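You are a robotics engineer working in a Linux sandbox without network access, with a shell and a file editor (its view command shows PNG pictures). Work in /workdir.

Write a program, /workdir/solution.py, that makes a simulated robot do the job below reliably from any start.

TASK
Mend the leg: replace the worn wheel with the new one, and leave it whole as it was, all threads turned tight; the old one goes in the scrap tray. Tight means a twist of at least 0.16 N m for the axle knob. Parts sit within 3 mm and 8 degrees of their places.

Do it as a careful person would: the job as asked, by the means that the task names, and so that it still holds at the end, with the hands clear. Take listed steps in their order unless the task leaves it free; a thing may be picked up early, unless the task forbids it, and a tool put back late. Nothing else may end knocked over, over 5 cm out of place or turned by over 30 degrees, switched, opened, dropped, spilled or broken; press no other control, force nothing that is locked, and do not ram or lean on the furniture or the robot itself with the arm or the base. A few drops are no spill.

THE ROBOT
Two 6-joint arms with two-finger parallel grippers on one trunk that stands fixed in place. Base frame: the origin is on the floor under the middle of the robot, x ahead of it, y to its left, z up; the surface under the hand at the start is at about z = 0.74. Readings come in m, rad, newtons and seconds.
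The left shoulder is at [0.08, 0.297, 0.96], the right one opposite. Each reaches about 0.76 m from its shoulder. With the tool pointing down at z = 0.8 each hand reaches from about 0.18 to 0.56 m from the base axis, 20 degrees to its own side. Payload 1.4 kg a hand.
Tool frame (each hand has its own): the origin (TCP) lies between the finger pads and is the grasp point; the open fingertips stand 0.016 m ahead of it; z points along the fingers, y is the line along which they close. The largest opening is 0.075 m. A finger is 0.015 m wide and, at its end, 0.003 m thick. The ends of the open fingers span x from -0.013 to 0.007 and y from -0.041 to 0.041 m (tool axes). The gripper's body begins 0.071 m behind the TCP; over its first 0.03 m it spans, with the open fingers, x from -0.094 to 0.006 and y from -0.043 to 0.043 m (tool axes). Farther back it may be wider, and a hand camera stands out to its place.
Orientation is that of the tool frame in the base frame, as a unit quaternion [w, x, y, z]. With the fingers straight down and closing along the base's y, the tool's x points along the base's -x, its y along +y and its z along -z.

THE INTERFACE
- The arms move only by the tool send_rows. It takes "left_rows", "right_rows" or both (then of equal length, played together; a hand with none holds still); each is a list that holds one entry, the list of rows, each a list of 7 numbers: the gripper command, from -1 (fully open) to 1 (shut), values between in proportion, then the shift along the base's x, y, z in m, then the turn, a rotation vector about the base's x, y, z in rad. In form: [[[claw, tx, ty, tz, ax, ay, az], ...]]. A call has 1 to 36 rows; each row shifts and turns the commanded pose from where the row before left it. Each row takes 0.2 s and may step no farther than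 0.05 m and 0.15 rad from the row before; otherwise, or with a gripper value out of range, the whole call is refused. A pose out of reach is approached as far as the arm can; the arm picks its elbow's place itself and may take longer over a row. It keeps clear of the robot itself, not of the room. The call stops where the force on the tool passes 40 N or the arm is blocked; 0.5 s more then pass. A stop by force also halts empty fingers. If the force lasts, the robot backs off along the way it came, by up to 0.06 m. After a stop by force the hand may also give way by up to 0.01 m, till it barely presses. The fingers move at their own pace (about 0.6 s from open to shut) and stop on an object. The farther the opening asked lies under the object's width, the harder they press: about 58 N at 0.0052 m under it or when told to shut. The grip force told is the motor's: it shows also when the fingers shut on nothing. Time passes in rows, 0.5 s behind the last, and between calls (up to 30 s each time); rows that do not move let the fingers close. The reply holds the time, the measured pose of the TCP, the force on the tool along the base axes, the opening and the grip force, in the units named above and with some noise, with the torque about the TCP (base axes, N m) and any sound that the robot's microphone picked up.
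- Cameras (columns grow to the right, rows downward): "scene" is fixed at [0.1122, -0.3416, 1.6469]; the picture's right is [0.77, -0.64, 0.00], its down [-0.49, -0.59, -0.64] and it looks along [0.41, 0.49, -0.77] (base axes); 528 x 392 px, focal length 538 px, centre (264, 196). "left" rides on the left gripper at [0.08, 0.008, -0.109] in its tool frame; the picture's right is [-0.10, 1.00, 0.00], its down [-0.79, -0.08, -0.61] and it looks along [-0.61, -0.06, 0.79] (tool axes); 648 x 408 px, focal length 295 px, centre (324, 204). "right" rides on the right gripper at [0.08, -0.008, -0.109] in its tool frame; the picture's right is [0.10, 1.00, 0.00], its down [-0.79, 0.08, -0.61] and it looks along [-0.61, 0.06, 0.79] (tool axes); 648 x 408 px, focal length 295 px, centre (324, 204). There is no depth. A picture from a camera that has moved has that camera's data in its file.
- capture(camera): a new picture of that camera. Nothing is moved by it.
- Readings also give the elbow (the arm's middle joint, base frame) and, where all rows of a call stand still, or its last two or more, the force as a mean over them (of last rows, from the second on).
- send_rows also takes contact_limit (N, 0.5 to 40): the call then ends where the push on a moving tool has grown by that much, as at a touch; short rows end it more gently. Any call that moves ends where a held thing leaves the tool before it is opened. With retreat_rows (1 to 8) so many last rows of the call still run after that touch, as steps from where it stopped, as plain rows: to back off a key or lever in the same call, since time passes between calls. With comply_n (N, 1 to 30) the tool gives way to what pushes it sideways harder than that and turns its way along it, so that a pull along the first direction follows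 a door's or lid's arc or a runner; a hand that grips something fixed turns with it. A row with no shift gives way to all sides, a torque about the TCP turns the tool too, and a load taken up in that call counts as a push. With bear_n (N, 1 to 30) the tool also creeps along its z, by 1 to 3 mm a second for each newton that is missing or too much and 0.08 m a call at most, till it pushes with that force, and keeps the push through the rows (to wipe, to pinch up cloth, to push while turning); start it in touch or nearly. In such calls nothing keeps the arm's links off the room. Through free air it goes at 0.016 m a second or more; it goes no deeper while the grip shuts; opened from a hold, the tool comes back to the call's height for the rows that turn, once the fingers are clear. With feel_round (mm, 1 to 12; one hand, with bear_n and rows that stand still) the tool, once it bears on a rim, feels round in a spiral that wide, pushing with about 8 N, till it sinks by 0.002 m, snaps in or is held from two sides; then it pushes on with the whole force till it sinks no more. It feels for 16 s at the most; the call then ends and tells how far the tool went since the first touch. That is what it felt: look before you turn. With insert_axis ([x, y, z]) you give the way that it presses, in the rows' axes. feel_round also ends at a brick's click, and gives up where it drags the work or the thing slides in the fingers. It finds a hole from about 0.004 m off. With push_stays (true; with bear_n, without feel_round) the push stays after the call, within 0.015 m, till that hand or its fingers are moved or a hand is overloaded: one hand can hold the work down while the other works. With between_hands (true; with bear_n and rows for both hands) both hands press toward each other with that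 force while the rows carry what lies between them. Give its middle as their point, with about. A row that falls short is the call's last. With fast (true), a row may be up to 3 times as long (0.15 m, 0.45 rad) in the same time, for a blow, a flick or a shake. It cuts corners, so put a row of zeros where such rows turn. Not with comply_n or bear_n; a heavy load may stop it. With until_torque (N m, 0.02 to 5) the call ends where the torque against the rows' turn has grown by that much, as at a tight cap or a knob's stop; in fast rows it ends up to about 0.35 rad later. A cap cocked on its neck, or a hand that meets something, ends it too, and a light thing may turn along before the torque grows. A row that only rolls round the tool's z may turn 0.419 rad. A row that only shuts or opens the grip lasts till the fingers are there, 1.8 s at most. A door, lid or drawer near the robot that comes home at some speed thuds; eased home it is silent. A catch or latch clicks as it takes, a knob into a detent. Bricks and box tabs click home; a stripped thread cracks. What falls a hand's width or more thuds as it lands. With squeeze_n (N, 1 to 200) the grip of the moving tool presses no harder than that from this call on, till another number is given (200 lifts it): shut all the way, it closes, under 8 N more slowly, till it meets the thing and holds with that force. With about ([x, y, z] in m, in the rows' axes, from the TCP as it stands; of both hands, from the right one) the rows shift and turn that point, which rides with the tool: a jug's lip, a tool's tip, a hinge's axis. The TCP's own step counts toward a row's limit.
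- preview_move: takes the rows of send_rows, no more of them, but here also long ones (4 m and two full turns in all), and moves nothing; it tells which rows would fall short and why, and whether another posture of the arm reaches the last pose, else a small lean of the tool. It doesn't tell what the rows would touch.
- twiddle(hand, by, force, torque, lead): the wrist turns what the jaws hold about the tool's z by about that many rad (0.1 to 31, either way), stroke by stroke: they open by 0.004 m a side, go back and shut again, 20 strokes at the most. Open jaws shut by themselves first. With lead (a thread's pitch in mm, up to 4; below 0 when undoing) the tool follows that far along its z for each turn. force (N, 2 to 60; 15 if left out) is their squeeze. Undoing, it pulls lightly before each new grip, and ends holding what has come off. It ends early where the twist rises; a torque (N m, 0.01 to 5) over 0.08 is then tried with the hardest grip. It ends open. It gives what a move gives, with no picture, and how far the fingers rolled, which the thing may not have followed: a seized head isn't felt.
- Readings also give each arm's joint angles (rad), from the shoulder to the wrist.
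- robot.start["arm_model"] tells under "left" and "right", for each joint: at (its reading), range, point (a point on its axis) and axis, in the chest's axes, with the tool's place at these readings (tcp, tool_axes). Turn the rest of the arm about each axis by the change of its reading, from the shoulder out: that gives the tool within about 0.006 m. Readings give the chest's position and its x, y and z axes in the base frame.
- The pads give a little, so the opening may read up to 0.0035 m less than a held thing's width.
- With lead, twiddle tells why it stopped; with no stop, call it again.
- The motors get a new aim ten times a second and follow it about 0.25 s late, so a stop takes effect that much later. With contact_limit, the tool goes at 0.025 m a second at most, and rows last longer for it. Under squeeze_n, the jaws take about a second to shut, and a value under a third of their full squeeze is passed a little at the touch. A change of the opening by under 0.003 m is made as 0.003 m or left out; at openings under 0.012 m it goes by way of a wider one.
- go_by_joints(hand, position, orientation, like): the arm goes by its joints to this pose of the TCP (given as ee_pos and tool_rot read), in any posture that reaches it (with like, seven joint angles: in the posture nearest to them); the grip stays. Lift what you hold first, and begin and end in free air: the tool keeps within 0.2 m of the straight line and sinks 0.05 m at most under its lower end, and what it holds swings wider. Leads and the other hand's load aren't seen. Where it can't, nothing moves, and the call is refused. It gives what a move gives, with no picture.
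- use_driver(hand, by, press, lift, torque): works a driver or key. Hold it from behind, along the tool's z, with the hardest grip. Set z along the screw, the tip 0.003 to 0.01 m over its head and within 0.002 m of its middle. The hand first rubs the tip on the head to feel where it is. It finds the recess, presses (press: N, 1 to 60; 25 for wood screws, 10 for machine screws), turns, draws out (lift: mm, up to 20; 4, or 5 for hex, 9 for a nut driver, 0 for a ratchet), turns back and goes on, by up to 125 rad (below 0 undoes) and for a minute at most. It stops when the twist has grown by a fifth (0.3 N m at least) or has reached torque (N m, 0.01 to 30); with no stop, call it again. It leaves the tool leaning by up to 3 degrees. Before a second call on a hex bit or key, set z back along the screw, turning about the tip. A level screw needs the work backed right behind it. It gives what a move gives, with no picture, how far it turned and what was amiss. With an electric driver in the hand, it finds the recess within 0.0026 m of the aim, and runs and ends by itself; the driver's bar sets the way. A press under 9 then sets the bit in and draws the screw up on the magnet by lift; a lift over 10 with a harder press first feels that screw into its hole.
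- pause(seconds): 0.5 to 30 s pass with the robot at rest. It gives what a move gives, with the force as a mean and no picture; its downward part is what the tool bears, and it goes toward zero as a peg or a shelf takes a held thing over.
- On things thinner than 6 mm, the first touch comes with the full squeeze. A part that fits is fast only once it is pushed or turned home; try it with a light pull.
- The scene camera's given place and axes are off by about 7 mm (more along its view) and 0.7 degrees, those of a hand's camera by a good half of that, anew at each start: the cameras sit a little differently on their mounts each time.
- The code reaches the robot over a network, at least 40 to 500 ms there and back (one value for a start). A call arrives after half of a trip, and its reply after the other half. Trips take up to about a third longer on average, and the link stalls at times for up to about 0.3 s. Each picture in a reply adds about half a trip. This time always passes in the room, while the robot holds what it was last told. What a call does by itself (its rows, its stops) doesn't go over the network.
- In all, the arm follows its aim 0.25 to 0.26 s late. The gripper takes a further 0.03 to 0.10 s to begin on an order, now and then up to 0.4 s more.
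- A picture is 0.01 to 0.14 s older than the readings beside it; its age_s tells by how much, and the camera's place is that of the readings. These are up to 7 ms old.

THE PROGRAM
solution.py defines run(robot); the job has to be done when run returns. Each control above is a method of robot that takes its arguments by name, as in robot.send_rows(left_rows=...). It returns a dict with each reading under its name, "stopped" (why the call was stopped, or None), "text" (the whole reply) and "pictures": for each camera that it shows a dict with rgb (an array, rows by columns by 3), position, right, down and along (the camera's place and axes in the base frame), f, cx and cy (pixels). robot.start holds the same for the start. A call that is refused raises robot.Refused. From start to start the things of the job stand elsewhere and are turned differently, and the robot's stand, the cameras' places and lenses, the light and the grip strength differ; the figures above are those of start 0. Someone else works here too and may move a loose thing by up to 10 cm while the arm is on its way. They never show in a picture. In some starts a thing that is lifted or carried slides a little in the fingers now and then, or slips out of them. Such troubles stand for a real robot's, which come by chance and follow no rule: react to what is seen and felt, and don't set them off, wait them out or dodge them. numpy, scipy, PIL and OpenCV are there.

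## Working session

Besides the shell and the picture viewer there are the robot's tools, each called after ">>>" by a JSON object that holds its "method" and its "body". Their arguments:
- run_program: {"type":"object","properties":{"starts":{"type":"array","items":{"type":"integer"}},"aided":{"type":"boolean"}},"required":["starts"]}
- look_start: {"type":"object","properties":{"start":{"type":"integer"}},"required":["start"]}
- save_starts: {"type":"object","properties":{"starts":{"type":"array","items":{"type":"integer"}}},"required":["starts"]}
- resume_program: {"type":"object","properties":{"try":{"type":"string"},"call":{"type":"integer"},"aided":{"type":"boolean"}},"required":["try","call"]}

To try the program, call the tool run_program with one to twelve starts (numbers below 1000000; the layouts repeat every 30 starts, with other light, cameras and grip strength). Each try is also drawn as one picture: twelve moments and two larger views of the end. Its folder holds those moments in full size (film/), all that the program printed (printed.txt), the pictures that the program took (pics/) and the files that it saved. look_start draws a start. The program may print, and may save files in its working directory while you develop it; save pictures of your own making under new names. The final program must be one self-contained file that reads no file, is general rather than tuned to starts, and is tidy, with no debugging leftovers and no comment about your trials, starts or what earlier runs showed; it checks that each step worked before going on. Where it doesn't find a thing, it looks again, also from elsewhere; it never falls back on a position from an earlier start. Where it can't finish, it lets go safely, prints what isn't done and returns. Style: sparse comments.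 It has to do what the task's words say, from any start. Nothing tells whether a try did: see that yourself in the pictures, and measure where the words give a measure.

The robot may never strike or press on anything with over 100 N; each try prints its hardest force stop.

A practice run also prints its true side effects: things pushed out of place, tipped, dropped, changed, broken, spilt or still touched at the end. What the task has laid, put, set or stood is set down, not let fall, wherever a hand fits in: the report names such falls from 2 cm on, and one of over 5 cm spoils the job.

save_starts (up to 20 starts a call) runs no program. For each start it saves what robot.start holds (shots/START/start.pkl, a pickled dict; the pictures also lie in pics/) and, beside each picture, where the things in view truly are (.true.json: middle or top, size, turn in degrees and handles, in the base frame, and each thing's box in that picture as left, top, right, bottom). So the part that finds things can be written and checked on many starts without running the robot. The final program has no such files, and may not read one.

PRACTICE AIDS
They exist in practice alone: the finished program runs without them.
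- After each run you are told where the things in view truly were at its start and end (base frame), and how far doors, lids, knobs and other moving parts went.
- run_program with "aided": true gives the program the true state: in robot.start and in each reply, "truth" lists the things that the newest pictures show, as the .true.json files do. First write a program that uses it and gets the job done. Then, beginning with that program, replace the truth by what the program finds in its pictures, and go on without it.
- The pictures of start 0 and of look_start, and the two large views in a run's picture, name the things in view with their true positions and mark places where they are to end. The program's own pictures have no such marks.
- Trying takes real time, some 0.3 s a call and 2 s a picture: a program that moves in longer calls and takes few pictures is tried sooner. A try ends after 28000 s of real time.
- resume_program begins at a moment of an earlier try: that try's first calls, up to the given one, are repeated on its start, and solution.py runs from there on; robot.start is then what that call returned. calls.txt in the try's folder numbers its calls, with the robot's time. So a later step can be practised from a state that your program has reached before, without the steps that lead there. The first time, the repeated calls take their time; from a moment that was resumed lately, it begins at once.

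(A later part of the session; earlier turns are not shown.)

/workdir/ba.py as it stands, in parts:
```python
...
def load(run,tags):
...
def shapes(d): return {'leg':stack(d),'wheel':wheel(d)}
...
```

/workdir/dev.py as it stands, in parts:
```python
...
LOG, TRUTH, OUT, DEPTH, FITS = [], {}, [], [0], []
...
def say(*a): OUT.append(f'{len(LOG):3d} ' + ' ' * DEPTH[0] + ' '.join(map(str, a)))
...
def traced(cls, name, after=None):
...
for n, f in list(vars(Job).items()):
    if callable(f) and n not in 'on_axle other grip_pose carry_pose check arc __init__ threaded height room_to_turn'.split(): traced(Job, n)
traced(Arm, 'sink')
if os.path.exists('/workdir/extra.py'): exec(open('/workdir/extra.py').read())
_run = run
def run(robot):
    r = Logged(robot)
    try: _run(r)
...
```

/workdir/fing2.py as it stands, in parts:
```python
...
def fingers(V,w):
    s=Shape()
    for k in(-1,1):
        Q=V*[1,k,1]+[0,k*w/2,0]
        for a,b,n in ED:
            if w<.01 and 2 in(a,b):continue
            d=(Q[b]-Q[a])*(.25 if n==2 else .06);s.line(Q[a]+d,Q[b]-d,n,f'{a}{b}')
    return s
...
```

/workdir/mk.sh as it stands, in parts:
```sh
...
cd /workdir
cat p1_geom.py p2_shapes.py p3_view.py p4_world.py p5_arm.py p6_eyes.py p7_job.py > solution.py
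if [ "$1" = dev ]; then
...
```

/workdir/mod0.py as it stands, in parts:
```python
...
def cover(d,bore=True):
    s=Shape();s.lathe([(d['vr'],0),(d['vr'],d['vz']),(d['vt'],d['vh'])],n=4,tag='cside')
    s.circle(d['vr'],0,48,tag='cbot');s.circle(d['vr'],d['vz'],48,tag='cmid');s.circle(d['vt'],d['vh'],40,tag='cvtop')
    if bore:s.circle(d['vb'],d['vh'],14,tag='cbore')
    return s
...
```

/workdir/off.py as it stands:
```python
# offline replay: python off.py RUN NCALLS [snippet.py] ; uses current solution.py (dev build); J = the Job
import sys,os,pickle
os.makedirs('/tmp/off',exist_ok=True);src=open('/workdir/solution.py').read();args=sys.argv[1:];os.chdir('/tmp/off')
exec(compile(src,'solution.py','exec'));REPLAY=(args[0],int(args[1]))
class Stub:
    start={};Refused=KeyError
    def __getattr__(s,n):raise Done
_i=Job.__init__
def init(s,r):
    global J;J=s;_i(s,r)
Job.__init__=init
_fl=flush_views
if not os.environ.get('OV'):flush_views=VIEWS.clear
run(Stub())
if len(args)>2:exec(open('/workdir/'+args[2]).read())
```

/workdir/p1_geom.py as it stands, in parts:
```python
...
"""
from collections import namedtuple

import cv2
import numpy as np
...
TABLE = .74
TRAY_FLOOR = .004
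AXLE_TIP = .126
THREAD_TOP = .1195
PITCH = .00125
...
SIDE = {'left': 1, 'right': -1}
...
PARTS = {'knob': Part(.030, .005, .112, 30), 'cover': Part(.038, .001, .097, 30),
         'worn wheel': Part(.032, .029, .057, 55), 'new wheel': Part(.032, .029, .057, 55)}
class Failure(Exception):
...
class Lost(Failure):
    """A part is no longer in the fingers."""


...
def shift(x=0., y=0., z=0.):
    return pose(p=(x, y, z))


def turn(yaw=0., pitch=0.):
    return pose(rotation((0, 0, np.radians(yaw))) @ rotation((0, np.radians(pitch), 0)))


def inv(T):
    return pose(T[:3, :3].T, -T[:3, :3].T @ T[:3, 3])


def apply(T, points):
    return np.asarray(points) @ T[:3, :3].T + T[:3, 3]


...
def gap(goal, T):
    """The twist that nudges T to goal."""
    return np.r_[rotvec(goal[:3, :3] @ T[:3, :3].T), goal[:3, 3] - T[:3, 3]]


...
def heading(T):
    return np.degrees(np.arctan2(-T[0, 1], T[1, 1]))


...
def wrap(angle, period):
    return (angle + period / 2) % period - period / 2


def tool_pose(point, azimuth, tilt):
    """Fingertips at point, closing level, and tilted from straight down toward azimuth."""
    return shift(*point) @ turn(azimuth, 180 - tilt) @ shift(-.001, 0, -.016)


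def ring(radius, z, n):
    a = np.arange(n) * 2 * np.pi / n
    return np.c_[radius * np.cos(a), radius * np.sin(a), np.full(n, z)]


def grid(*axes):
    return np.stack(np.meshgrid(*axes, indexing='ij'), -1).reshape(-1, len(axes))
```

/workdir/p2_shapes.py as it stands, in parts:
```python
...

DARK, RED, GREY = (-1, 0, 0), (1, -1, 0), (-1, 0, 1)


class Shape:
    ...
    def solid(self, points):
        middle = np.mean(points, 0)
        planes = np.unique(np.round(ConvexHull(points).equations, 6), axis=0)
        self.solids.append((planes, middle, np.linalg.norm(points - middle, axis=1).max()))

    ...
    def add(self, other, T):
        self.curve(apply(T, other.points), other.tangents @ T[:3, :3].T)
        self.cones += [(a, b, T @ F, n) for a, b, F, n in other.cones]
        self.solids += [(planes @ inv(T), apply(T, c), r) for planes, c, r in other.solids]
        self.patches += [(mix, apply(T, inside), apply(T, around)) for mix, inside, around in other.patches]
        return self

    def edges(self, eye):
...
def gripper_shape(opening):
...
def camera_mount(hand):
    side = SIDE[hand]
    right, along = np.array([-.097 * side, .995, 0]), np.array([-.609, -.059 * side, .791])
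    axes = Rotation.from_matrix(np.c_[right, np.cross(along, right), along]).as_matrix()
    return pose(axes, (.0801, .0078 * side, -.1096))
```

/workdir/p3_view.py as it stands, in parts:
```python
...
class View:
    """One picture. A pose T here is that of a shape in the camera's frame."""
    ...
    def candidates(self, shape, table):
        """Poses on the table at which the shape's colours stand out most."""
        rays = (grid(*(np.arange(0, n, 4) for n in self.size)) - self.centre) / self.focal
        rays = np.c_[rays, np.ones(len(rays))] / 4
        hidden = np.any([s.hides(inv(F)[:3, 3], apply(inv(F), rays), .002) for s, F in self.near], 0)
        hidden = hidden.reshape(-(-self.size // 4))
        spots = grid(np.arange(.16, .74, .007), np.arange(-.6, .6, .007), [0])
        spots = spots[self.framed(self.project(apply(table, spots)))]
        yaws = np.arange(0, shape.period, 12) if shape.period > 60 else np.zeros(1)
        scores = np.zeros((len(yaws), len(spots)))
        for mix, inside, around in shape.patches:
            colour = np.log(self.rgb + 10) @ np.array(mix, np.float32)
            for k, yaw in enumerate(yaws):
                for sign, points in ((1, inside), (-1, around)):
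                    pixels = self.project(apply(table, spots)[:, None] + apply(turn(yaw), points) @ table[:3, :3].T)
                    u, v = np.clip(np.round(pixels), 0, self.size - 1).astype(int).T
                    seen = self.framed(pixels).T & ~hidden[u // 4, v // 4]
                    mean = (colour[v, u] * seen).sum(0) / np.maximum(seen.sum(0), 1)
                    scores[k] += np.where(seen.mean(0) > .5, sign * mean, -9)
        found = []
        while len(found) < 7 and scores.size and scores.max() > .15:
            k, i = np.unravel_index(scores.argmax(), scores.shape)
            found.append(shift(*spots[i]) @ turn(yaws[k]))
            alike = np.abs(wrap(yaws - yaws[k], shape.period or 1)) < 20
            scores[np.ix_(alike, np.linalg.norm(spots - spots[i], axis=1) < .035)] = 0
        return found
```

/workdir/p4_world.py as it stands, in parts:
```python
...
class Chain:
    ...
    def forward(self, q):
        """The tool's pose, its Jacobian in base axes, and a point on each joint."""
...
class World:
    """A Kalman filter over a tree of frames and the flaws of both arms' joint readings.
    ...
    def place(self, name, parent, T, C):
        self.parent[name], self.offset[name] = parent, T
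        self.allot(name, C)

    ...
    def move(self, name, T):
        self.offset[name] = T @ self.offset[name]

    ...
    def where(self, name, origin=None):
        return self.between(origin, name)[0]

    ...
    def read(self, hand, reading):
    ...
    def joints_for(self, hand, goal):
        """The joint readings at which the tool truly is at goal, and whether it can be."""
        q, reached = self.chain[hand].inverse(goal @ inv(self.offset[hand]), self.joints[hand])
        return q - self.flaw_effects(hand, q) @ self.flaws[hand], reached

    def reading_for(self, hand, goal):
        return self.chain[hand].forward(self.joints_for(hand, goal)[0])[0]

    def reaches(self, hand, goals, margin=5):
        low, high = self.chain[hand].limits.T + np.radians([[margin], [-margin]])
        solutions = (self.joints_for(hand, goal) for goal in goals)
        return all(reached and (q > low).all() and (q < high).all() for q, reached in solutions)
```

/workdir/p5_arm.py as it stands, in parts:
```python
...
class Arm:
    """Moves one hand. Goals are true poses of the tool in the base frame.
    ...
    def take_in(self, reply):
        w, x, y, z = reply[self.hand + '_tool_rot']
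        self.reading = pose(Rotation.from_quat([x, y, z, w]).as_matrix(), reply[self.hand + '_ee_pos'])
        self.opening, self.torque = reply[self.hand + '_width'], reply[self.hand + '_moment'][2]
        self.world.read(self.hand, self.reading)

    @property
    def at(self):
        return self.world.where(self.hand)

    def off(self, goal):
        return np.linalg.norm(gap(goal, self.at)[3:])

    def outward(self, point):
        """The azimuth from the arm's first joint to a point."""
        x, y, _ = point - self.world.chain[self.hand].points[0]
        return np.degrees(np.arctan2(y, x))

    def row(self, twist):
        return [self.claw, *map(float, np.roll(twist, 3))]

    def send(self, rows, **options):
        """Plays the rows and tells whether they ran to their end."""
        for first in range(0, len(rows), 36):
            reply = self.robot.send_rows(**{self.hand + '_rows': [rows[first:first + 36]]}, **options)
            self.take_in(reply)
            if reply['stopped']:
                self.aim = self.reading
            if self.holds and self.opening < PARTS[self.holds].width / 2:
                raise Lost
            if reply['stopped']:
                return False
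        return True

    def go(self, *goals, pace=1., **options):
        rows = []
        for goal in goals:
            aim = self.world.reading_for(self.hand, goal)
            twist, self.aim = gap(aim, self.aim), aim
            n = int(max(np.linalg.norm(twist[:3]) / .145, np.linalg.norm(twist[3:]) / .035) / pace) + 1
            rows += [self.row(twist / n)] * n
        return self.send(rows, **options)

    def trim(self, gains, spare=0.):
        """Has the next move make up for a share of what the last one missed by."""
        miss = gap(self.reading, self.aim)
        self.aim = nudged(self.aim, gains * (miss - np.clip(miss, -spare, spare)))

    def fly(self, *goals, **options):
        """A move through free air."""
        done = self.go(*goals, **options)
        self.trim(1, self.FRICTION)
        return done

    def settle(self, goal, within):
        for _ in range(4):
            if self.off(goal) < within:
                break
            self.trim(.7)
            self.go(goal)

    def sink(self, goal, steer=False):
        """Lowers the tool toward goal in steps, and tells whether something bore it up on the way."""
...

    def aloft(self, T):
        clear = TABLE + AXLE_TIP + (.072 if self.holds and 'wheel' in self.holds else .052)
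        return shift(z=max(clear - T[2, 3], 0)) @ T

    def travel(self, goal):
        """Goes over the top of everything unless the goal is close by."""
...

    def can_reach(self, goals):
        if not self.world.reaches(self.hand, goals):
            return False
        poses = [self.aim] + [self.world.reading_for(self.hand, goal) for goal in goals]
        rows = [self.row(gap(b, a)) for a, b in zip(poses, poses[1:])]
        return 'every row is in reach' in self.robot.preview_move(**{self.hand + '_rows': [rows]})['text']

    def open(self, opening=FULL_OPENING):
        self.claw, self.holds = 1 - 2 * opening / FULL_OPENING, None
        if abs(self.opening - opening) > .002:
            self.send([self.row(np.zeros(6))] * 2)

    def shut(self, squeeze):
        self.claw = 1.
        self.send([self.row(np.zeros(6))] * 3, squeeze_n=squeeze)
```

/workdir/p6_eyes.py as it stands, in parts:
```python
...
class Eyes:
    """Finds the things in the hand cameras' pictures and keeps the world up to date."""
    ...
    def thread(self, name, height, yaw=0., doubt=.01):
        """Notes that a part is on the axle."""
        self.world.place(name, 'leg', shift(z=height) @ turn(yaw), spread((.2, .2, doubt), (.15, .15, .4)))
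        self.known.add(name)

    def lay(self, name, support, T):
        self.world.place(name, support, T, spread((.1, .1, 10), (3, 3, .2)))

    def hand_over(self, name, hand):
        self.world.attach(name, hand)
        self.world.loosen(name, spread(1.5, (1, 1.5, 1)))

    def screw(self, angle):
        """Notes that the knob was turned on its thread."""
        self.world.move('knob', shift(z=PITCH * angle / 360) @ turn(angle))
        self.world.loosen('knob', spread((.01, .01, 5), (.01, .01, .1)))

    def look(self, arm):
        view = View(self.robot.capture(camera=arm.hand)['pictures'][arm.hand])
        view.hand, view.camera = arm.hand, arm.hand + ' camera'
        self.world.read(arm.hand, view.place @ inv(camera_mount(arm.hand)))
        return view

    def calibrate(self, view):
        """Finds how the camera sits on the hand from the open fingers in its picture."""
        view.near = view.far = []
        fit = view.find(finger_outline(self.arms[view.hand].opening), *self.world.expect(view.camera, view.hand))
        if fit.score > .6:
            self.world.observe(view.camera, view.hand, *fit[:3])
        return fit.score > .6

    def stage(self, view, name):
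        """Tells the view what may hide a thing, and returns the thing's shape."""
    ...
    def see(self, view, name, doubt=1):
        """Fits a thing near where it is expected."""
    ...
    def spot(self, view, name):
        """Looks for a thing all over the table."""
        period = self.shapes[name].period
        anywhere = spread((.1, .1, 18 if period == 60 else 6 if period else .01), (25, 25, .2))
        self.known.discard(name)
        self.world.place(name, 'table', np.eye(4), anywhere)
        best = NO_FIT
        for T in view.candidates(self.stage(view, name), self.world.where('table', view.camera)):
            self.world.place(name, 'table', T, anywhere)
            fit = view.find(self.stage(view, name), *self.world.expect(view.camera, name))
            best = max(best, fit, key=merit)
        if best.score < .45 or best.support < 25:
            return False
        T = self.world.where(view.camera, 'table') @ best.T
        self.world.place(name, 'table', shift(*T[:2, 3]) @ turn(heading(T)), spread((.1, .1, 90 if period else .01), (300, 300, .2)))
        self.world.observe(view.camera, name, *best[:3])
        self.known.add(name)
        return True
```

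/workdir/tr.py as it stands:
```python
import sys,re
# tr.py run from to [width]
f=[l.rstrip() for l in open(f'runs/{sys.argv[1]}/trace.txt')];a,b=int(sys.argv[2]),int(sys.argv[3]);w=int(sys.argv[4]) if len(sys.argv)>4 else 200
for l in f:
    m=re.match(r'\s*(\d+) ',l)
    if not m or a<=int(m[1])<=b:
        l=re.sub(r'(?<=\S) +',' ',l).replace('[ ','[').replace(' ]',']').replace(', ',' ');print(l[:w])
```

```bash
cd /workdir; for s in 0 1 2 3; do echo "== $s"; python tr.py 014_start$s 0 999 260 | awk '/nip_up/{f=1} f' | grep -E " [lr] t[0-9]" | sed -E 's/.*az([-0-9.]+) lag.*\] \[[-0-9.]+ [-0-9.]+ ([-0-9.]+)\] w([0-9.]+).*/\1:\2/' | tr '\n' ' '; echo; python tr.py 014_start$s 0 999 260 | grep "see . knob" | tail -1; cat runs/014_start$s/printed.txt | tail -2; done; python tr.py 014_start2 323 345 230 | grep -v " leg 0" | sed 's/lag.*f \[/f [/' | cut -c1-200
```

```text
== 0
-28.6:0.29 -30.1:0.3 -32.1:0.47 -32.7:0.64 -35.7:0.02 -36.1:-0.02 -35.9:0.02 -10.3:0.01 10.1:-0.01 
443 see l knob 0.61/63 innov [-0.2 -0.2 -0.1] [0.1 -0.1 -3.4] | in leg [0. -0. 111.6] lean 0.0 yaw 4.3 | true [480. 55. 852.] tilt 0 yaw -96.0 est [482. 50.2 851.8] -96.2
calls 446 pics 89 misses 5
== 1
41.9:0.2 40.4:0.34 38.4:0.34 36.6:0.28 35.1:0.47 34.5:0.6 31.2:0.04 30.9:0.03 30.9:-0.02 10.0:-0.04 
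534 see r knob 0.67/68 innov [-0.2 -0.1 -0.1] [0.1 -0.1 -2.4] | in leg [-0. 0. 111.8] lean 0.0 yaw 38.4 | true [456. -30. 852.] tilt 0 yaw -28.0 est [455. -26.5 852.5] -27.9
calls 536 pics 113 misses 3
== 2
32.9:0.31 31.4:0.29 29.5:0.29 27.1:0.33 26.7:0.47 25.1:0.56 21.8:0.06 21.5:-0.02 -10.1:-0.01 21.5:0.01 9.6:-0.02 
481 see r knob 0.62/61 innov [-0.1 -0.1 0.] [0.1 -0. -0.6] | in leg [-0. 0. 111.7] lean 0.0 yaw 36.7 | true [463. -28. 852.] tilt 0 yaw -35.0 est [459.6 -31.2 851.7] -35.6
calls 484 pics 95 misses 3
== 3
47.1:0.33 45.4:0.28 43.6:0.3 41.3:0.33 41.0:0.54 40.1:0.65 35.6:0.03 35.1:0.0 35.1:-0.01 9.9:0.04 
472 see r knob 0.62/60 innov [-0.1 -0.1 0.4] [0. -0.1 -2.9] | in leg [-0. -0. 111.6] lean 0.0 yaw 14.8 | true [413. -3. 852.] tilt 0 yaw -22.0 est [412.3 -8.2 850.7] -22.6
calls 474 pics 95 misses 6
323 r t565 n2 at [323.5 -125.2 798.4] az33.5 f [0.7 -0.5 -1.1] [-0.01 -0.03 0.02] w30.0
323 mount right 0.12
324 r t567 n4 at [323. -125.9 918.1] az33.5 f [-0.3 -1.1 -0.9] [0.02 -0.02 0.01] w30.0
325 r t569 n5 at [460.2 -35.1 919.2] az33.8 f [-3.5 -3.4 -1.3] [0.02 -0.05 0.01] w30.0
325 watch left
326 l t572 n9 at [415.5 142.5 972.4] az-73.9 f [-2.3 1.2 -0.8] [0.0 0.0 0.03] w74.9
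327 see r knob 0.62/57 innov [1.6 1. 0.] [0.2 2. -4.7] | in leg [3.8 2.8 155.8] lean 1.3 yaw 43.7 inhand [2.3 0.6 23.2] | true [469. -30. 896.] tilt 1 yaw -35.0 est [463.5 -33.9 896.] -28.6
328 see l knob 0.43/10 innov [0.4 0.7 0.3] [-0.7 0.5 -0.1] | in leg [3.8 3.1 155.7] lean 1.4 yaw 43.6 inhand [2.1 0.6 23.4] | true [469. -30. 896.] tilt 1 yaw -35.0 est [463.8 -33.9 895.9] -28.6
329 r t575 n1 at [456.5 -34.8 907.3] az33.8 f [-2.6 -1.3 -0.8] [0.0 0.01 0.05] w30.0
329 sink [0.457 -0.033 0.899] {'steer': True}
330 r t576 n1 at [456.9 -33.7 905.6] az33.7 f [-2.6 -1.9 -0.4] [0.03 -0.01 0.01] w30.0
331 r t577 n1 at [457. -32.8 902.1] az33.7 f [1.4 0.9 -0.2] [-0.02 0.04 0.02] w30.0
332 r t578 n1 at [456.5 -32.7 898.3] az34.0 f [-4.9 -3.6 -1.6] [0.03 -0.03 -0.01] w30.0
333 see r knob 0.60/57 innov [-0.1 -0.1 0.] [0.1 -0.2 -3.1] | in leg [-1.3 -0.5 135.] lean 0.3 yaw 43.1 inhand [2.2 0.7 23.3] | true [463. -26. 874.] tilt 2 yaw -35.0 est [458.7 -30.1 875.2] -29.2
334 see l knob 0.47/11 innov [0.2 0.4 -1.6] [-0.8 0. -0.1] | in leg [-1.5 -0.1 134.5] lean 0.5 yaw 42.9 inhand [1.9 0.7 23.7] | true [463. -26. 874.] tilt 2 yaw -35.0 est [459.1 -29.9 874.7] -29.4
334 sink [0.457 -0.033 0.887] {'steer': True}
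335 r t582 n1 at [456.1 -32.7 893.8] az34.1 f [1.4 0.9 -0.1] [-0.03 0.0 0.01] w30.0
336 r t583 n1 at [455.4 -33.3 889.7] az34.1 f [-3.0 -1.4 -1.1] [-0.01 -0.01 0.01] w30.0
337 r t584 n1 at [457.6 -31.9 889.] az34.2 f [-4.4 -3.4 -0.4] [0.03 0.01 -0.01] w30.0
338 r t585 n1 at [458.1 -31.7 888.4] az33.9 f [-1.9 -1.6 -0.2] [0.01 -0.02 0.03] w30.0
339 r t586 n1 at [458. -31.7 892.7] az33.8 f [-5.1 -3.3 -1.2] [0.05 0.03 0.01] w30.0
340 see r knob 0.67/63 innov [0.4 0.2 -0.3] [-0.1 -0.6 -3.] | in leg [-0.4 1.8 129.9] lean 0.3 yaw 41.6 inhand [1.9 0.7 23.7] | true [466. -27. 870.] tilt 2 yaw -35.0 est [461.3 -30.3 870.1] -30.7
341 see l knob 0.46/11 innov [0. 0.1 -0.4] [0.1 -0.2 -0.1] | in leg [-0.5 1.9 129.8] lean 0.3 yaw 41.6 inhand [1.8 0.7 23.8] | true [466. -27. 870.] tilt 2 yaw -35.0 est [461.3 -30.2 870.] -30.7
341 draw_up right
342 r t590 n1 at [457.3 -32.8 911.4] az33.8 f [-0.8 -1.0 -0.4] [0.01 -0.02 -0.04] w30.0 {'contact_limit': 10}
343 r t592 n1 at [458.3 -31.8 923.3] az33.8 f [3.4 2.3 0.9] [-0.03 -0.02 0.01] w30.0
343 watch left
344 l t593 n1 at [414.5 138.7 973.] az-74.3 f [0.4 0.6 1.1] [-0.01 0.02 0.02] w74.9
345 see r knob 0.74/69 innov [0.3 0.1 -0.2] [-0.2 -0.6 -2.7] | in leg [0. 1.7 159.3] lean 0.5 yaw 40.9 inhand [1.8 0.6 23.8] | true [466. -27. 900.] tilt 2 yaw -35.0 est [461.4 -30.8 899.5] -31.4
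```

```bash
cd /workdir; mkdir -p old; cp p*.py old/; python - <<'E'
import re
def sub(f,a,b):
    s=open(f).read(); assert s.count(a)==1,(f,a,s.count(a)); open(f,'w').write(s.replace(a,b))
# ---- arm
sub('p5_arm.py',"""        self.world.read(self.hand, self.reading)

""","""        before = self.world.joints[self.hand]
        self.world.read(self.hand, self.reading)
        self.swinging = np.abs(self.world.joints[self.hand] - before)[:3].max() > .04

    def rest(self):
        if self.swinging:
            self.take_in(self.robot.pause(seconds=1))

""")
sub('p5_arm.py',"self.opening < PARTS[self.holds].width / 2","self.opening < PARTS[self.holds].width - .006")
sub('p5_arm.py',"""        rows = []
        for goal in goals:
            aim = self.world.reading_for(self.hand, goal)
            twist, self.aim = gap(aim, self.aim), aim
            n = int(max(np.linalg.norm(twist[:3]) / .145, np.linalg.norm(twist[3:]) / .035) / pace) + 1
            rows += [self.row(twist / n)] * n
        return self.send(rows, **options)
""","""        \"\"\"Long moves set off and arrive gently, since the soft joints swing.\"\"\"
        rows, joints = [], self.world.joints[self.hand]
        for goal in goals:
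            before, joints = joints, self.world.joints_for(self.hand, goal)[0]
            aim = self.world.chain[self.hand].forward(joints)[0]
            twist, self.aim = gap(aim, self.aim), aim
            size = max(np.linalg.norm(twist[:3]) / .09, np.linalg.norm(twist[3:]) / .022, *np.abs(joints - before)[:3] / .07) / pace
            n = 1 if size < 1.6 else int(size) + 1
            shares = np.sin(np.pi * (np.arange(n) + .5) / n)
            rows += [self.row(twist * share) for share in shares / shares.sum()]
        return self.send(rows, **options)
""")
sub('p5_arm.py',"""        for _ in range(4):
            if self.off(goal) < within:
                break
            self.trim(.7)
            self.go(goal)
""","""        \"\"\"Edges the last millimetres to goal, and tells whether the tool is close to it.\"\"\"
        for _ in range(3):
            if not within < self.off(goal) < .009:
                break
            self.trim(.7)
            self.go(goal)
        return self.off(goal) < .003
""")
sub('p5_arm.py',"""    def aloft(self, T):
""","""    def feel_for_hole(self):
        self.send([self.row(np.zeros(6))] * 2, bear_n=5, feel_round=3, insert_axis=[0, 0, -1])

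    def aloft(self, T):
""")
sub('p5_arm.py',"""    def can_reach(self, goals):
        if not self.world.reaches(self.hand, goals):
            return False
""","""    def can_reach(self, *goals):
        \"\"\"Whether the tool can pass through these poses, and ends well clear of the trunk.\"\"\"
        if not self.world.reaches(self.hand, goals):
            return False
        goals += (shift(x=-.035) @ goals[-1],)
""")
# ---- world
sub('p4_world.py',"""    def reaches(self, hand, goals, margin=5):
        low, high = self.chain[hand].limits.T + np.radians([[margin], [-margin]])
""","""    def reaches(self, hand, goals, elbow=10):
        low, high = self.chain[hand].limits.T + np.radians([[5], [-5]])
        low[2] = np.radians(elbow)
""")
# ---- shapes, view
sub('p2_shapes.py',"""        self.patches += [(mix, apply(T, inside), apply(T, around)) for mix, inside, around in other.patches]
        return self
""","""        self.patches = self.patches or other.patches
        return self

    def distance(self, points):
        return min((points @ planes[:, :3].T + planes[:, 3]).max(1).min() for planes, _, _ in self.solids)
""")
sub('p3_view.py',"""            alike = np.abs(wrap(yaws - yaws[k], shape.period or 1)) < 20
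            scores[np.ix_(alike, np.linalg.norm(spots - spots[i], axis=1) < .035)] = 0
""","""            scores[:, np.linalg.norm(spots - spots[i], axis=1) < .045] = 0
""")
sub('p6_eyes.py',"""        view = View(self.robot""","""        arm.rest()
        view = View(self.robot""")
sub('p6_eyes.py',"""        for T in view.candidates(self.stage(view, name), self.world.where('table', view.camera)):
""","""        candidates = view.candidates(self.stage(view, name), self.world.where('table', view.camera))
        if name == 'leg':
            candidates += [T @ shift(-.12) @ turn(180) for T in candidates[:3]]
        for T in candidates:
""")
E
cat > p7_job.py <<'E'
# ---------------------------------------------------------------- the job

LOOKOUTS = [((.30, .25, 1.), -10, 15), ((.36, .32, 1.), 15, 10), ((.33, .16, 1.), -25, 10), ((.40, .25, 1.), 0, 0)]
SWING = 66  # how far the hand turns the knob to either side of its outward direction
TIGHT = .38  # N m as read; the knob's end stop comes before that


class Job:
    def __init__(self, robot):
        self.world = World(robot.start)
        self.arms = {hand: Arm(robot, self.world, hand) for hand in SIDE}
        self.eyes = Eyes(robot, self.world, self.arms)
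        self.tilt = 0

    # ------------------------------------------------------------ places and poses

    def on_axle(self, height):
        return apply(self.world.where('leg'), (0, 0, height))

    def threaded(self, name):
        return self.world.parent[name] == 'leg'

    def height(self, name):
        return self.world.where(name, 'leg')[2, 3]

    def other(self, arm):
        return next(a for a in self.arms.values() if a is not arm)

    def plan(self, name, *places):
        """Picks the arm and the least tilt that hold a part where it is and at these places."""
        places = [self.world.where(name)[:3, 3], *places]
        arms = sorted(self.arms.values(), key=lambda arm: -arm.side * np.mean(places, 0)[1])
        for elbow, self.tilt, arm in product((38, 15), range(8, 45, 2), arms):
            poses = []
            for x, y, z in places:
                stroke = name == 'knob' and z > TABLE + .1
                for swing in (-SWING, 0, SWING) if stroke else (0,):
                    poses.append(tool_pose((x, y, z + PARTS[name].low - .01), arm.outward((x, y, z)) + swing, self.tilt))
                poses.append(tool_pose((x, y, TABLE + .19), arm.outward((x, y, z)), self.tilt))
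            if self.world.reaches(arm.hand, poses, elbow):
                return arm

    def grip_pose(self, arm, name, swing=0.):
        T = self.world.where(name)
        point = apply(T, (0, 0, PARTS[name].low + .006 * np.sin(np.radians(self.tilt))))
        azimuth = arm.outward(point) + swing
        if name == 'knob':
            azimuth += wrap(heading(T) - azimuth, 60)
        return tool_pose(point, azimuth, self.tilt)

    def carry_pose(self, arm, point, azimuth=None):
        """The tool's pose that holds its part upright, with the underside at point."""
        grip = inv(self.world.offset[arm.holds])
        azimuth = arm.outward(point) if azimuth is None else azimuth
        return shift(*point) @ turn(azimuth - heading(grip)) @ grip

    def crowd(self, name):
        """Points on everything but this part."""
        points = [apply(self.world.where(other), self.eyes.shapes[other].points) for other in self.eyes.known - {name}]
        return np.vstack(points + [self.on_axle(height) for height in np.arange(.06, AXLE_TIP, .01)])

    def free_spot(self, arm):
        """A place on the table where neither the held part nor the hand comes near anything."""
        crowd = np.r_[self.crowd(arm.holds), self.on_axle(0) + ring(.07, 0, 24)][:, :2]

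        def room(spot):
            back = apply(turn(arm.outward(spot)), (-1, 0, 0))[:2]
            clear = min(np.linalg.norm(crowd - spot[:2] - k * back, axis=1).min() for k in (0, .05, .1))
            return min(clear, .1) - .2 * np.linalg.norm(spot[:2] - (.38, .12 * arm.side))
        spots = grid(np.arange(.3, .49, .02), np.arange(-.04, .37, .02) * arm.side, [self.on_axle(0)[2]])
        for spot in sorted(spots, key=room, reverse=True)[:100]:
            if arm.can_reach(*(self.carry_pose(arm, spot + (0, 0, z)) for z in (.15, -.02))):
                return spot
        raise Failure(f'there is no room for the {arm.holds}')

    def free_swings(self, arm, name):
        """Directions from which the hand can get at a part on the table, the best first."""
        hand, crowd = gripper_shape(PARTS[name].width + .022), self.crowd(name)
        hand.solid(CAMERA_BOX)
        poses = {swing: self.grip_pose(arm, name, swing) for swing in range(-90, 91, 60 if name == 'knob' else 15)}
        room = {swing: min(hand.distance(apply(inv(T), crowd)), .025) - abs(swing) / 9000 for swing, T in poses.items()}
        for swing in sorted(room, key=room.get, reverse=True):
            if arm.can_reach(shift(z=.07) @ poses[swing], poses[swing]):
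                yield swing

    # ------------------------------------------------------------ looking

    def withdraw(self, arm, lookout=0):
        (x, y, z), azimuth, tilt = LOOKOUTS[lookout]
        arm.travel(tool_pose((x, y * arm.side, z), azimuth * arm.side, tilt))

    def watch(self, arm):
        """Brings a hand's camera to where it sees the axle from its own side."""
        tip = self.on_axle(AXLE_TIP)
        arm.open()
        for swing, distance in ((35, .17), (20, .19), (0, .22)):
            azimuth = arm.outward(tip) - swing * arm.side
            goal = tool_pose(tip + apply(turn(azimuth), (-distance, 0, .09)), azimuth, 35)
            if self.world.reaches(arm.hand, [goal], 30):
                return arm.travel(goal)

    def check(self, names, *arms):
        """Takes pictures and tells whether all these things are about where they were."""
        seen = set()
        for arm in arms:
            view = self.eyes.look(arm)
            seen |= {name for name in names if self.eyes.see(view, name) or name == arm.holds and self.eyes.see(view, name, 3)}
        return len(seen) == len(names)

    def locate(self, name, *arms):
        """Looks for a thing on the table, from one lookout after another."""
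        for lookout, arm in product(range(len(LOOKOUTS)), arms):
            self.withdraw(arm, lookout)
            view = self.eyes.look(arm)
            found = self.eyes.see(view, name) or self.eyes.spot(view, name)
            self.withdraw(arm)
            if found:
                return
        raise Failure(f'the {name} is not to be seen')

    def survey(self):
        left, right = self.arms.values()
        for arm in (left, right):
            arm.open()
            for lookout in range(len(LOOKOUTS)):
                self.withdraw(arm, lookout)
                if self.eyes.calibrate(self.eyes.look(arm)):
                    break
            self.withdraw(arm)
        self.locate('leg', left, right)
        self.locate('leg', right, left)
        self.locate('new wheel', left, right)
        self.locate('tray', right, left)

    def refind(self, arm, name):
        """Finds a part that is not where it should be, on the axle or on the table."""
        arm.open()
        arm.fly(arm.aloft(arm.at))
        if self.world.parent[name] in SIDE:
            self.eyes.thread(name, rest_height(name), 0, 18)
        if self.threaded(name):
            self.watch(arm)
            if not self.check(['leg'], arm):
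                self.locate('leg', arm, self.other(arm))
                self.watch(arm)
            if self.check([name], arm):
                return
            self.eyes.known.discard(name)
        self.locate(name, arm, self.other(arm))

    # ------------------------------------------------------------ taking

    def approach(self, arm, name, swing):
        """Brings the open fingers round a part, with a look at each stage, and tells whether they got there."""
        names = ['leg', name] if self.threaded(name) else [name]
        arm.open(PARTS[name].width + .022)
        for height in (.07, .03):
            for _ in range(3):
                arm.travel(shift(z=height) @ self.grip_pose(arm, name, swing))
                if not self.check(names, arm):
                    raise Lost
                if arm.off(shift(z=height) @ self.grip_pose(arm, name, swing)) < height / 4:
                    break
            else:
                return False
        if not arm.fly(self.grip_pose(arm, name, swing), contact_limit=9):
            return False
        return self.check(names, arm) and arm.settle(self.grip_pose(arm, name, swing), .0015)

    def clasp(self, arm, name, squeeze=None):
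        arm.shut(squeeze or PARTS[name].squeeze)
        return abs(arm.opening - PARTS[name].width) < .004

    def grasp(self, arm, name):
        swings = [0, 0, 0] if self.threaded(name) else self.free_swings(arm, name)
        for swing in islice(swings, 3):
            if self.approach(arm, name, swing) and self.clasp(arm, name):
                return
        raise Lost

    def draw_up(self, arm):
        """Lifts the held part off the axle, never pulling hard enough to lift the leg."""
        for _ in range(5):
            if arm.go(self.carry_pose(arm, self.on_axle(AXLE_TIP + .018), heading(arm.at)), contact_limit=10):
                return
            self.check(['leg', arm.holds], arm)
        raise Failure(f'the {arm.holds} sticks on the axle')

    def take(self, arm, name):
        threaded = self.threaded(name)
        if threaded and name == 'knob':
            self.unscrew(arm)
        else:
            self.grasp(arm, name)
        arm.holds = name
        self.eyes.hand_over(name, arm.hand)
        if threaded:
            self.draw_up(arm)
        else:
            arm.fly(shift(z=.035) @ arm.at)

    # ------------------------------------------------------------ putting

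    def let_go(self, arm, name):
        arm.open(PARTS[name].width + .022)
        arm.fly(shift(z=.05) @ arm.at)

    def set_down(self, arm, support='table'):
        name = arm.holds
        for _ in range(4):
            floor = TRAY_FLOOR if support == 'tray' else 0
            point = self.free_spot(arm) if support == 'table' else apply(self.world.where(support), (0, 0, floor))
            if not self.world.reaches(arm.hand, [self.carry_pose(arm, point + (0, 0, z)) for z in (0, .1)]):
                support = 'table'
                continue
            arm.travel(self.carry_pose(arm, point + (0, 0, .045)))
            self.check([name], arm)
            if support == 'tray':
                if not self.check([support], arm):
                    self.locate(support, self.other(arm), arm)
                    continue
                point = apply(self.world.where(support), (0, 0, floor))
                arm.travel(self.carry_pose(arm, point + (0, 0, .045)))
            arm.fly(self.carry_pose(arm, point + (0, 0, .012)), contact_limit=9)
            borne = arm.sink(self.carry_pose(arm, point - (0, 0, .012)))
            self.check([name], arm)
            T = self.world.where(name, support)
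            if borne and T[2, 3] < floor + .007:
                self.eyes.lay(name, support, shift(*T[:2, 3], floor) @ turn(heading(T)))
                self.let_go(arm, name)
                if not self.check([name], arm):
                    raise Lost
                return
            arm.fly(arm.aloft(arm.at))
            self.locate('tray', self.arms['right'])
        raise Failure(f'the {name} finds no rest')

    def mount(self, arm):
        """Slides the held part down the axle; the other hand's camera helps to aim."""
        name, helper, rest = arm.holds, self.other(arm), rest_height(arm.holds)

        def over(height):
            return self.carry_pose(arm, self.on_axle(height))

        def compare():
            return self.check(['leg', name], arm, helper)
        for _ in range(4):
            if not self.world.reaches(arm.hand, [over(AXLE_TIP + .028), over(rest)]):
                break
            arm.travel(over(AXLE_TIP + .028))
            self.watch(helper)
            if not compare():
                self.locate('leg', helper)
                continue
            arm.travel(over(AXLE_TIP + .022))
            arm.sink(over(AXLE_TIP + .009), steer=True)
            compare()
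            if arm.sink(over(AXLE_TIP - .003), steer=True):
                arm.feel_for_hole()
            arm.sink(over(rest - .012))
            compare()
            if self.height(name) < rest + .002:
                self.eyes.thread(name, rest, heading(self.world.where(name, 'leg')), 3)
                self.let_go(arm, name)
                return self.withdraw(helper)
            self.draw_up(arm)
        self.withdraw(helper)
        self.set_down(arm)

    # ------------------------------------------------------------ the knob

    def arc(self, start, angle, rise=0.):
        """Poses of the tool as it turns about the axle."""
        axle, n = shift(*self.on_axle(0)), int(abs(angle) / 8) + 1
        return [shift(z=rise * k / n) @ axle @ turn(angle * k / n) @ inv(axle) @ start for k in range(1, n + 1)]

    def room_to_turn(self, arm, sense):
        return SWING - sense * wrap(heading(arm.at) - arm.outward(self.on_axle(0)), 360)

    def regrip(self, arm, sense):
        """Opens, swings back round the knob and takes it by two flats again."""
        arm.open(.048)
        if self.check(['leg', 'knob'], arm):
            goal = self.grip_pose(arm, 'knob', -sense * (SWING - 30))
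            arm.fly(*self.arc(arm.at, wrap(heading(goal) - heading(arm.at), 360))[:-1], goal)
            if arm.settle(goal, .002) and self.clasp(arm, 'knob', 55 if sense > 0 else None):
                return
        self.grasp(arm, 'knob')

    def twist(self, arm, angle, push=0., **options):
        """Turns the knob and tells whether the hand went all the way."""
        before = arm.at
        done = arm.go(*self.arc(shift(z=-push) @ before, angle, PITCH * angle / 360), **options)
        self.eyes.screw(wrap(heading(arm.at) - heading(before), 360))
        return done

    def unscrew(self, arm):
        self.grasp(arm, 'knob')
        for _ in range(40):
            self.twist(arm, self.room_to_turn(arm, 1))
            if self.height('knob') > THREAD_TOP - .0008:
                before = arm.at
                arm.go(shift(z=.012) @ before, pace=.2)
                rise = arm.at[2, 3] - before[2, 3]
                if rise > .0055:
                    return self.world.move('knob', shift(z=rise))
                arm.go(before)
            self.regrip(arm, 1)
        raise Failure('the knob does not come off')

    def nip_up(self, arm):
        """Turns on in small steps and tells whether the twist got high enough."""
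        start, angle, torques = arm.at, 0, [0]
        while min(torques[-2:]) < TIGHT and self.room_to_turn(arm, -1) > 0 and angle > -3 * SWING:
            angle -= 2
            arm.go(self.arc(start, angle)[-1])
            torques.append(arm.torque)
        self.eyes.screw(wrap(heading(arm.at) - heading(start), 360))
        return min(torques[-2:]) >= TIGHT

    def screw_down(self, arm):
        """Turns the knob till it is tight, and tells whether it then sits on the cover."""
        self.grasp(arm, 'knob')
        for _ in range(35):
            if not self.twist(arm, -self.room_to_turn(arm, -1), .003, until_torque=.2) and self.nip_up(arm):
                self.let_go(arm, 'knob')
                return self.check(['leg', 'knob'], arm) and self.height('knob') < PARTS['knob'].seat + .0015
            self.regrip(arm, -1)
        self.let_go(arm, 'knob')
        return False

    # ------------------------------------------------------------ steps

    def carry(self, name, support):
        """Brings a part to the table, the tray or the leg, by way of the table where one arm can't do it all."""
        for _ in range(8):
            if self.world.parent[name] == support:
                return
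            target = apply(self.world.where(support), (0, 0, rest_height(name) if support == 'leg' else 0))
            direct = support != 'table' and self.plan(name, target)
            arm = direct or self.plan(name)
            if not arm:
                raise Failure(f'the {name} is out of reach')
            self.withdraw(self.other(arm))
            try:
                self.take(arm, name)
                if direct and support == 'leg':
                    self.mount(arm)
                else:
                    self.set_down(arm, support if direct else 'table')
            except Lost:
                self.refind(arm, name)
        raise Failure(f'the {name} does not get to the {support}')

    def tighten(self):
        for _ in range(4):
            self.carry('knob', 'leg')
            arm = self.plan('knob')
            if not arm:
                raise Failure('the knob is out of reach')
            self.withdraw(self.other(arm))
            try:
                if self.screw_down(arm):
                    return
                self.carry('knob', 'table')
            except Lost:
                self.refind(arm, 'knob')
        raise Failure('the knob does not get tight')

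    def finish(self):
        """Sets down whatever is held and takes the hands away."""
        for arm in self.arms.values():
            try:
                if arm.holds and self.height(arm.holds) < AXLE_TIP and np.hypot(*self.world.where(arm.holds, 'leg')[:2, 3]) < .005:
                    self.let_go(arm, arm.holds)
                elif arm.holds:
                    self.set_down(arm)
            except Failure:
                arm.holds = None
                arm.sink(shift(z=-.2) @ arm.at)
            arm.open()
            self.withdraw(arm)


def run(robot):
    job = Job(robot)
    steps = [('find the parts', job.survey),
             ('take the knob off', job.carry, 'knob', 'table'),
             ('take the cover off', job.carry, 'cover', 'table'),
             ('put the worn wheel in the scrap tray', job.carry, 'worn wheel', 'tray'),
             ('put the new wheel on', job.carry, 'new wheel', 'leg'),
             ('put the cover back', job.carry, 'cover', 'leg'),
             ('screw the knob on tight', job.tighten)]
    try:
        while steps:
            _, action, *arguments = steps[0]
            action(*arguments)
            steps.pop(0)
    except (Failure, robot.Refused) as trouble:
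        print(f'Stopped: {trouble}. Not done: ' + ', '.join(step[0] for step in steps) + '.')
    job.finish()
E
python - <<'E'
def sub(f,a,b):
    s=open(f).read(); assert s.count(a)==1,(f,a,s.count(a)); open(f,'w').write(s.replace(a,b))
sub('/workdir/p1_geom.py',"from collections import namedtuple\n","from collections import namedtuple\nfrom itertools import islice, product\n")
sub('/workdir/p1_geom.py','''    """A part is no longer in the fingers."""
''','''    """A part is not where it was thought to be, or no longer in the fingers."""


def rest_height(name):
    """Where a part comes to rest when it is slid down the axle."""
    return THREAD_TOP if name == 'knob' else PARTS[name].seat
''')
sub('/workdir/p2_shapes.py',"DARK, RED, GREY = (-1, 0, 0), (1, -1, 0), (-1, 0, 1)\n","DARK, RED, GREY = (-1, 0, 0), (1, -1, 0), (-1, 0, 1)\nCAMERA_BOX = grid((0, .105), (-.035, .035), (-.135, -.085))\n")
sub('/workdir/dev.py',"'on_axle other grip_pose","'crowd free_swings on_axle other grip_pose")
sub('/workdir/dev.py',"traced(Arm, 'sink')","traced(Arm, 'sink')\n_plan = Job.plan\ndef plan(s, *a):\n    r = _plan(s, *a); say('  ->', r and r.hand, s.tilt); return r\nJob.plan = plan")
E
./mk.sh dev; cat > sn.py <<'E'
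W=J.world;E=J.eyes
for run,calls in (('014_start12',(5,6)),):
  for c in calls:
    pic=pickle.load(open(f'/workdir/runs/{run}/log.pkl','rb'))['log'][c][2]['pictures'];h=list(pic)[0]
    v=View(pic[h]);v.hand,v.camera=h,h+' camera';W.read(h,v.place@inv(camera_mount(h)))
    t=time.time();E.spot(v,'leg');print(OUT[-1],time.time()-t)
E
python off.py 014_start12 0 sn.py
```

```text
1407 solution.py
calls 0 pics 0 misses 0
  0   see l leg 0.60/309 | true [ 516.   83.  803.] tilt 0 yaw -89.0 est [ 523.9   27.9  738.6] -87.0 2.4790563583374023
  0   see r leg 0.58/224 | true [ 516.   83.  803.] tilt 0 yaw -89.0 est [ 519.1   10.9  738.7] -89.7 2.424154043197632
```

>>> {"method": "run_program", "body": {"starts": [9,12,5,24], "aided": true}}

```text
start 9: the program ran to its end; ended at 521 s after 354 calls; force stops 0; side effects: none; picture: runs/017_start9/film.png
truly, at the start (base frame, m): clamped rollator leg middle [0.405, -0.097, 0.803], turned -69.0 degrees; new wheel middle [0.495, 0.189, 0.76], turned -109.0 degrees; hub cover middle [0.429, -0.16, 0.844], turned -69.0 degrees; axle knob middle [0.429, -0.16, 0.862], turned -69.0 degrees; worn wheel middle [0.429, -0.16, 0.817], turned -69.0 degrees; leg scrap top [0.487, -0.364, 0.744], turned -102.0 degrees; scrap tray middle [0.487, -0.364, 0.754], turned -102.0 degrees
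truly, at the end (base frame, m): clamped rollator leg middle [0.405, -0.097, 0.803], turned -69.0 degrees; new wheel middle [0.495, 0.189, 0.76], turned -109.0 degrees; hub cover middle [0.308, -0.25, 0.747], turned -83.0 degrees; axle knob middle [0.328, -0.28, 0.749], turned -115.0 degrees; worn wheel middle [0.43, -0.16, 0.817], turned -105.0 degrees; leg scrap top [0.487, -0.364, 0.744], turned -102.0 degrees; scrap tray middle [0.487, -0.364, 0.754], turned -102.0 degrees
Stopped: the cover finds no rest. Not done: take the cover off, put the worn wheel in the scrap tray, put the new wheel on, put the cover back, screw the knob on tight.
calls 354 pics 57 misses 3

start 12: the program ran to its end; ended at 424 s after 197 calls; force stops 0; side effects: none; picture: runs/017_start12/film.png
truly, at the start (base frame, m): clamped rollator leg middle [0.516, 0.083, 0.803], turned -89.0 degrees; new wheel middle [0.475, 0.323, 0.76], turned -98.0 degrees; hub cover middle [0.517, 0.015, 0.844], turned -89.0 degrees; axle knob middle [0.517, 0.015, 0.862], turned -89.0 degrees; worn wheel middle [0.517, 0.015, 0.817], turned -89.0 degrees; leg scrap top [0.511, -0.21, 0.744], turned -91.0 degrees; scrap tray middle [0.511, -0.21, 0.754], turned -91.0 degrees
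truly, at the end (base frame, m): clamped rollator leg middle [0.516, 0.083, 0.803], turned -89.0 degrees; new wheel middle [0.475, 0.323, 0.76], turned -98.0 degrees; hub cover middle [0.517, 0.015, 0.844], turned 160.0 degrees; axle knob middle [0.517, 0.015, 0.869], turned -17.0 degrees; worn wheel middle [0.517, 0.015, 0.817], turned -129.0 degrees; leg scrap top [0.511, -0.21, 0.744], turned -91.0 degrees; scrap tray middle [0.511, -0.21, 0.754], turned -91.0 degrees
Stopped: the knob is out of reach. Not done: take the knob off, take the cover off, put the worn wheel in the scrap tray, put the new wheel on, put the cover back, screw the knob on tight.
calls 197 pics 40 misses 4

start 5: the program ran to its end; ended at 846 s after 497 calls; force stops 0; side effects: none; picture: runs/017_start5/film.png
truly, at the start (base frame, m): clamped rollator leg middle [0.443, 0.039, 0.803], turned -61.0 degrees; new wheel middle [0.453, 0.269, 0.76], turned -84.0 degrees; hub cover middle [0.475, -0.02, 0.844], turned -61.0 degrees; axle knob middle [0.475, -0.02, 0.862], turned -61.0 degrees; worn wheel middle [0.475, -0.02, 0.817], turned -61.0 degrees; leg scrap top [0.427, -0.249, 0.744], turned -83.0 degrees; scrap tray middle [0.427, -0.249, 0.754], turned -83.0 degrees
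truly, at the end (base frame, m): clamped rollator leg middle [0.443, 0.039, 0.803], turned -61.0 degrees; new wheel middle [0.476, -0.021, 0.817], turned -113.0 degrees; hub cover middle [0.476, -0.02, 0.844], turned -65.0 degrees; axle knob middle [0.475, -0.02, 0.862], turned -76.0 degrees; worn wheel middle [0.426, -0.249, 0.764], turned -87.0 degrees; leg scrap top [0.427, -0.249, 0.744], turned -83.0 degrees; scrap tray middle [0.427, -0.249, 0.754], turned -83.0 degrees
calls 497 pics 92 misses 5

start 24: the program ran to its end; ended at 797 s after 557 calls; force stops 0; side effects: none; picture: runs/017_start24/film.png
truly, at the start (base frame, m): clamped rollator leg middle [0.468, -0.077, 0.803], turned -97.0 degrees; new wheel middle [0.512, 0.181, 0.76], turned -82.0 degrees; hub cover middle [0.46, -0.145, 0.844], turned -97.0 degrees; axle knob middle [0.46, -0.145, 0.862], turned -97.0 degrees; worn wheel middle [0.46, -0.145, 0.817], turned -97.0 degrees; leg scrap top [0.514, -0.362, 0.744], turned -101.0 degrees; scrap tray middle [0.514, -0.362, 0.754], turned -101.0 degrees
truly, at the end (base frame, m): clamped rollator leg middle [0.468, -0.077, 0.803], turned -97.0 degrees; new wheel middle [0.46, -0.144, 0.817], turned -117.0 degrees; hub cover middle [0.46, -0.144, 0.844], turned -114.0 degrees; axle knob middle [0.46, -0.145, 0.862], turned -99.0 degrees; worn wheel middle [0.511, -0.36, 0.764], turned -125.0 degrees; leg scrap top [0.514, -0.362, 0.744], turned -101.0 degrees; scrap tray middle [0.514, -0.362, 0.754], turned -101.0 degrees
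calls 557 pics 110 misses 6
```

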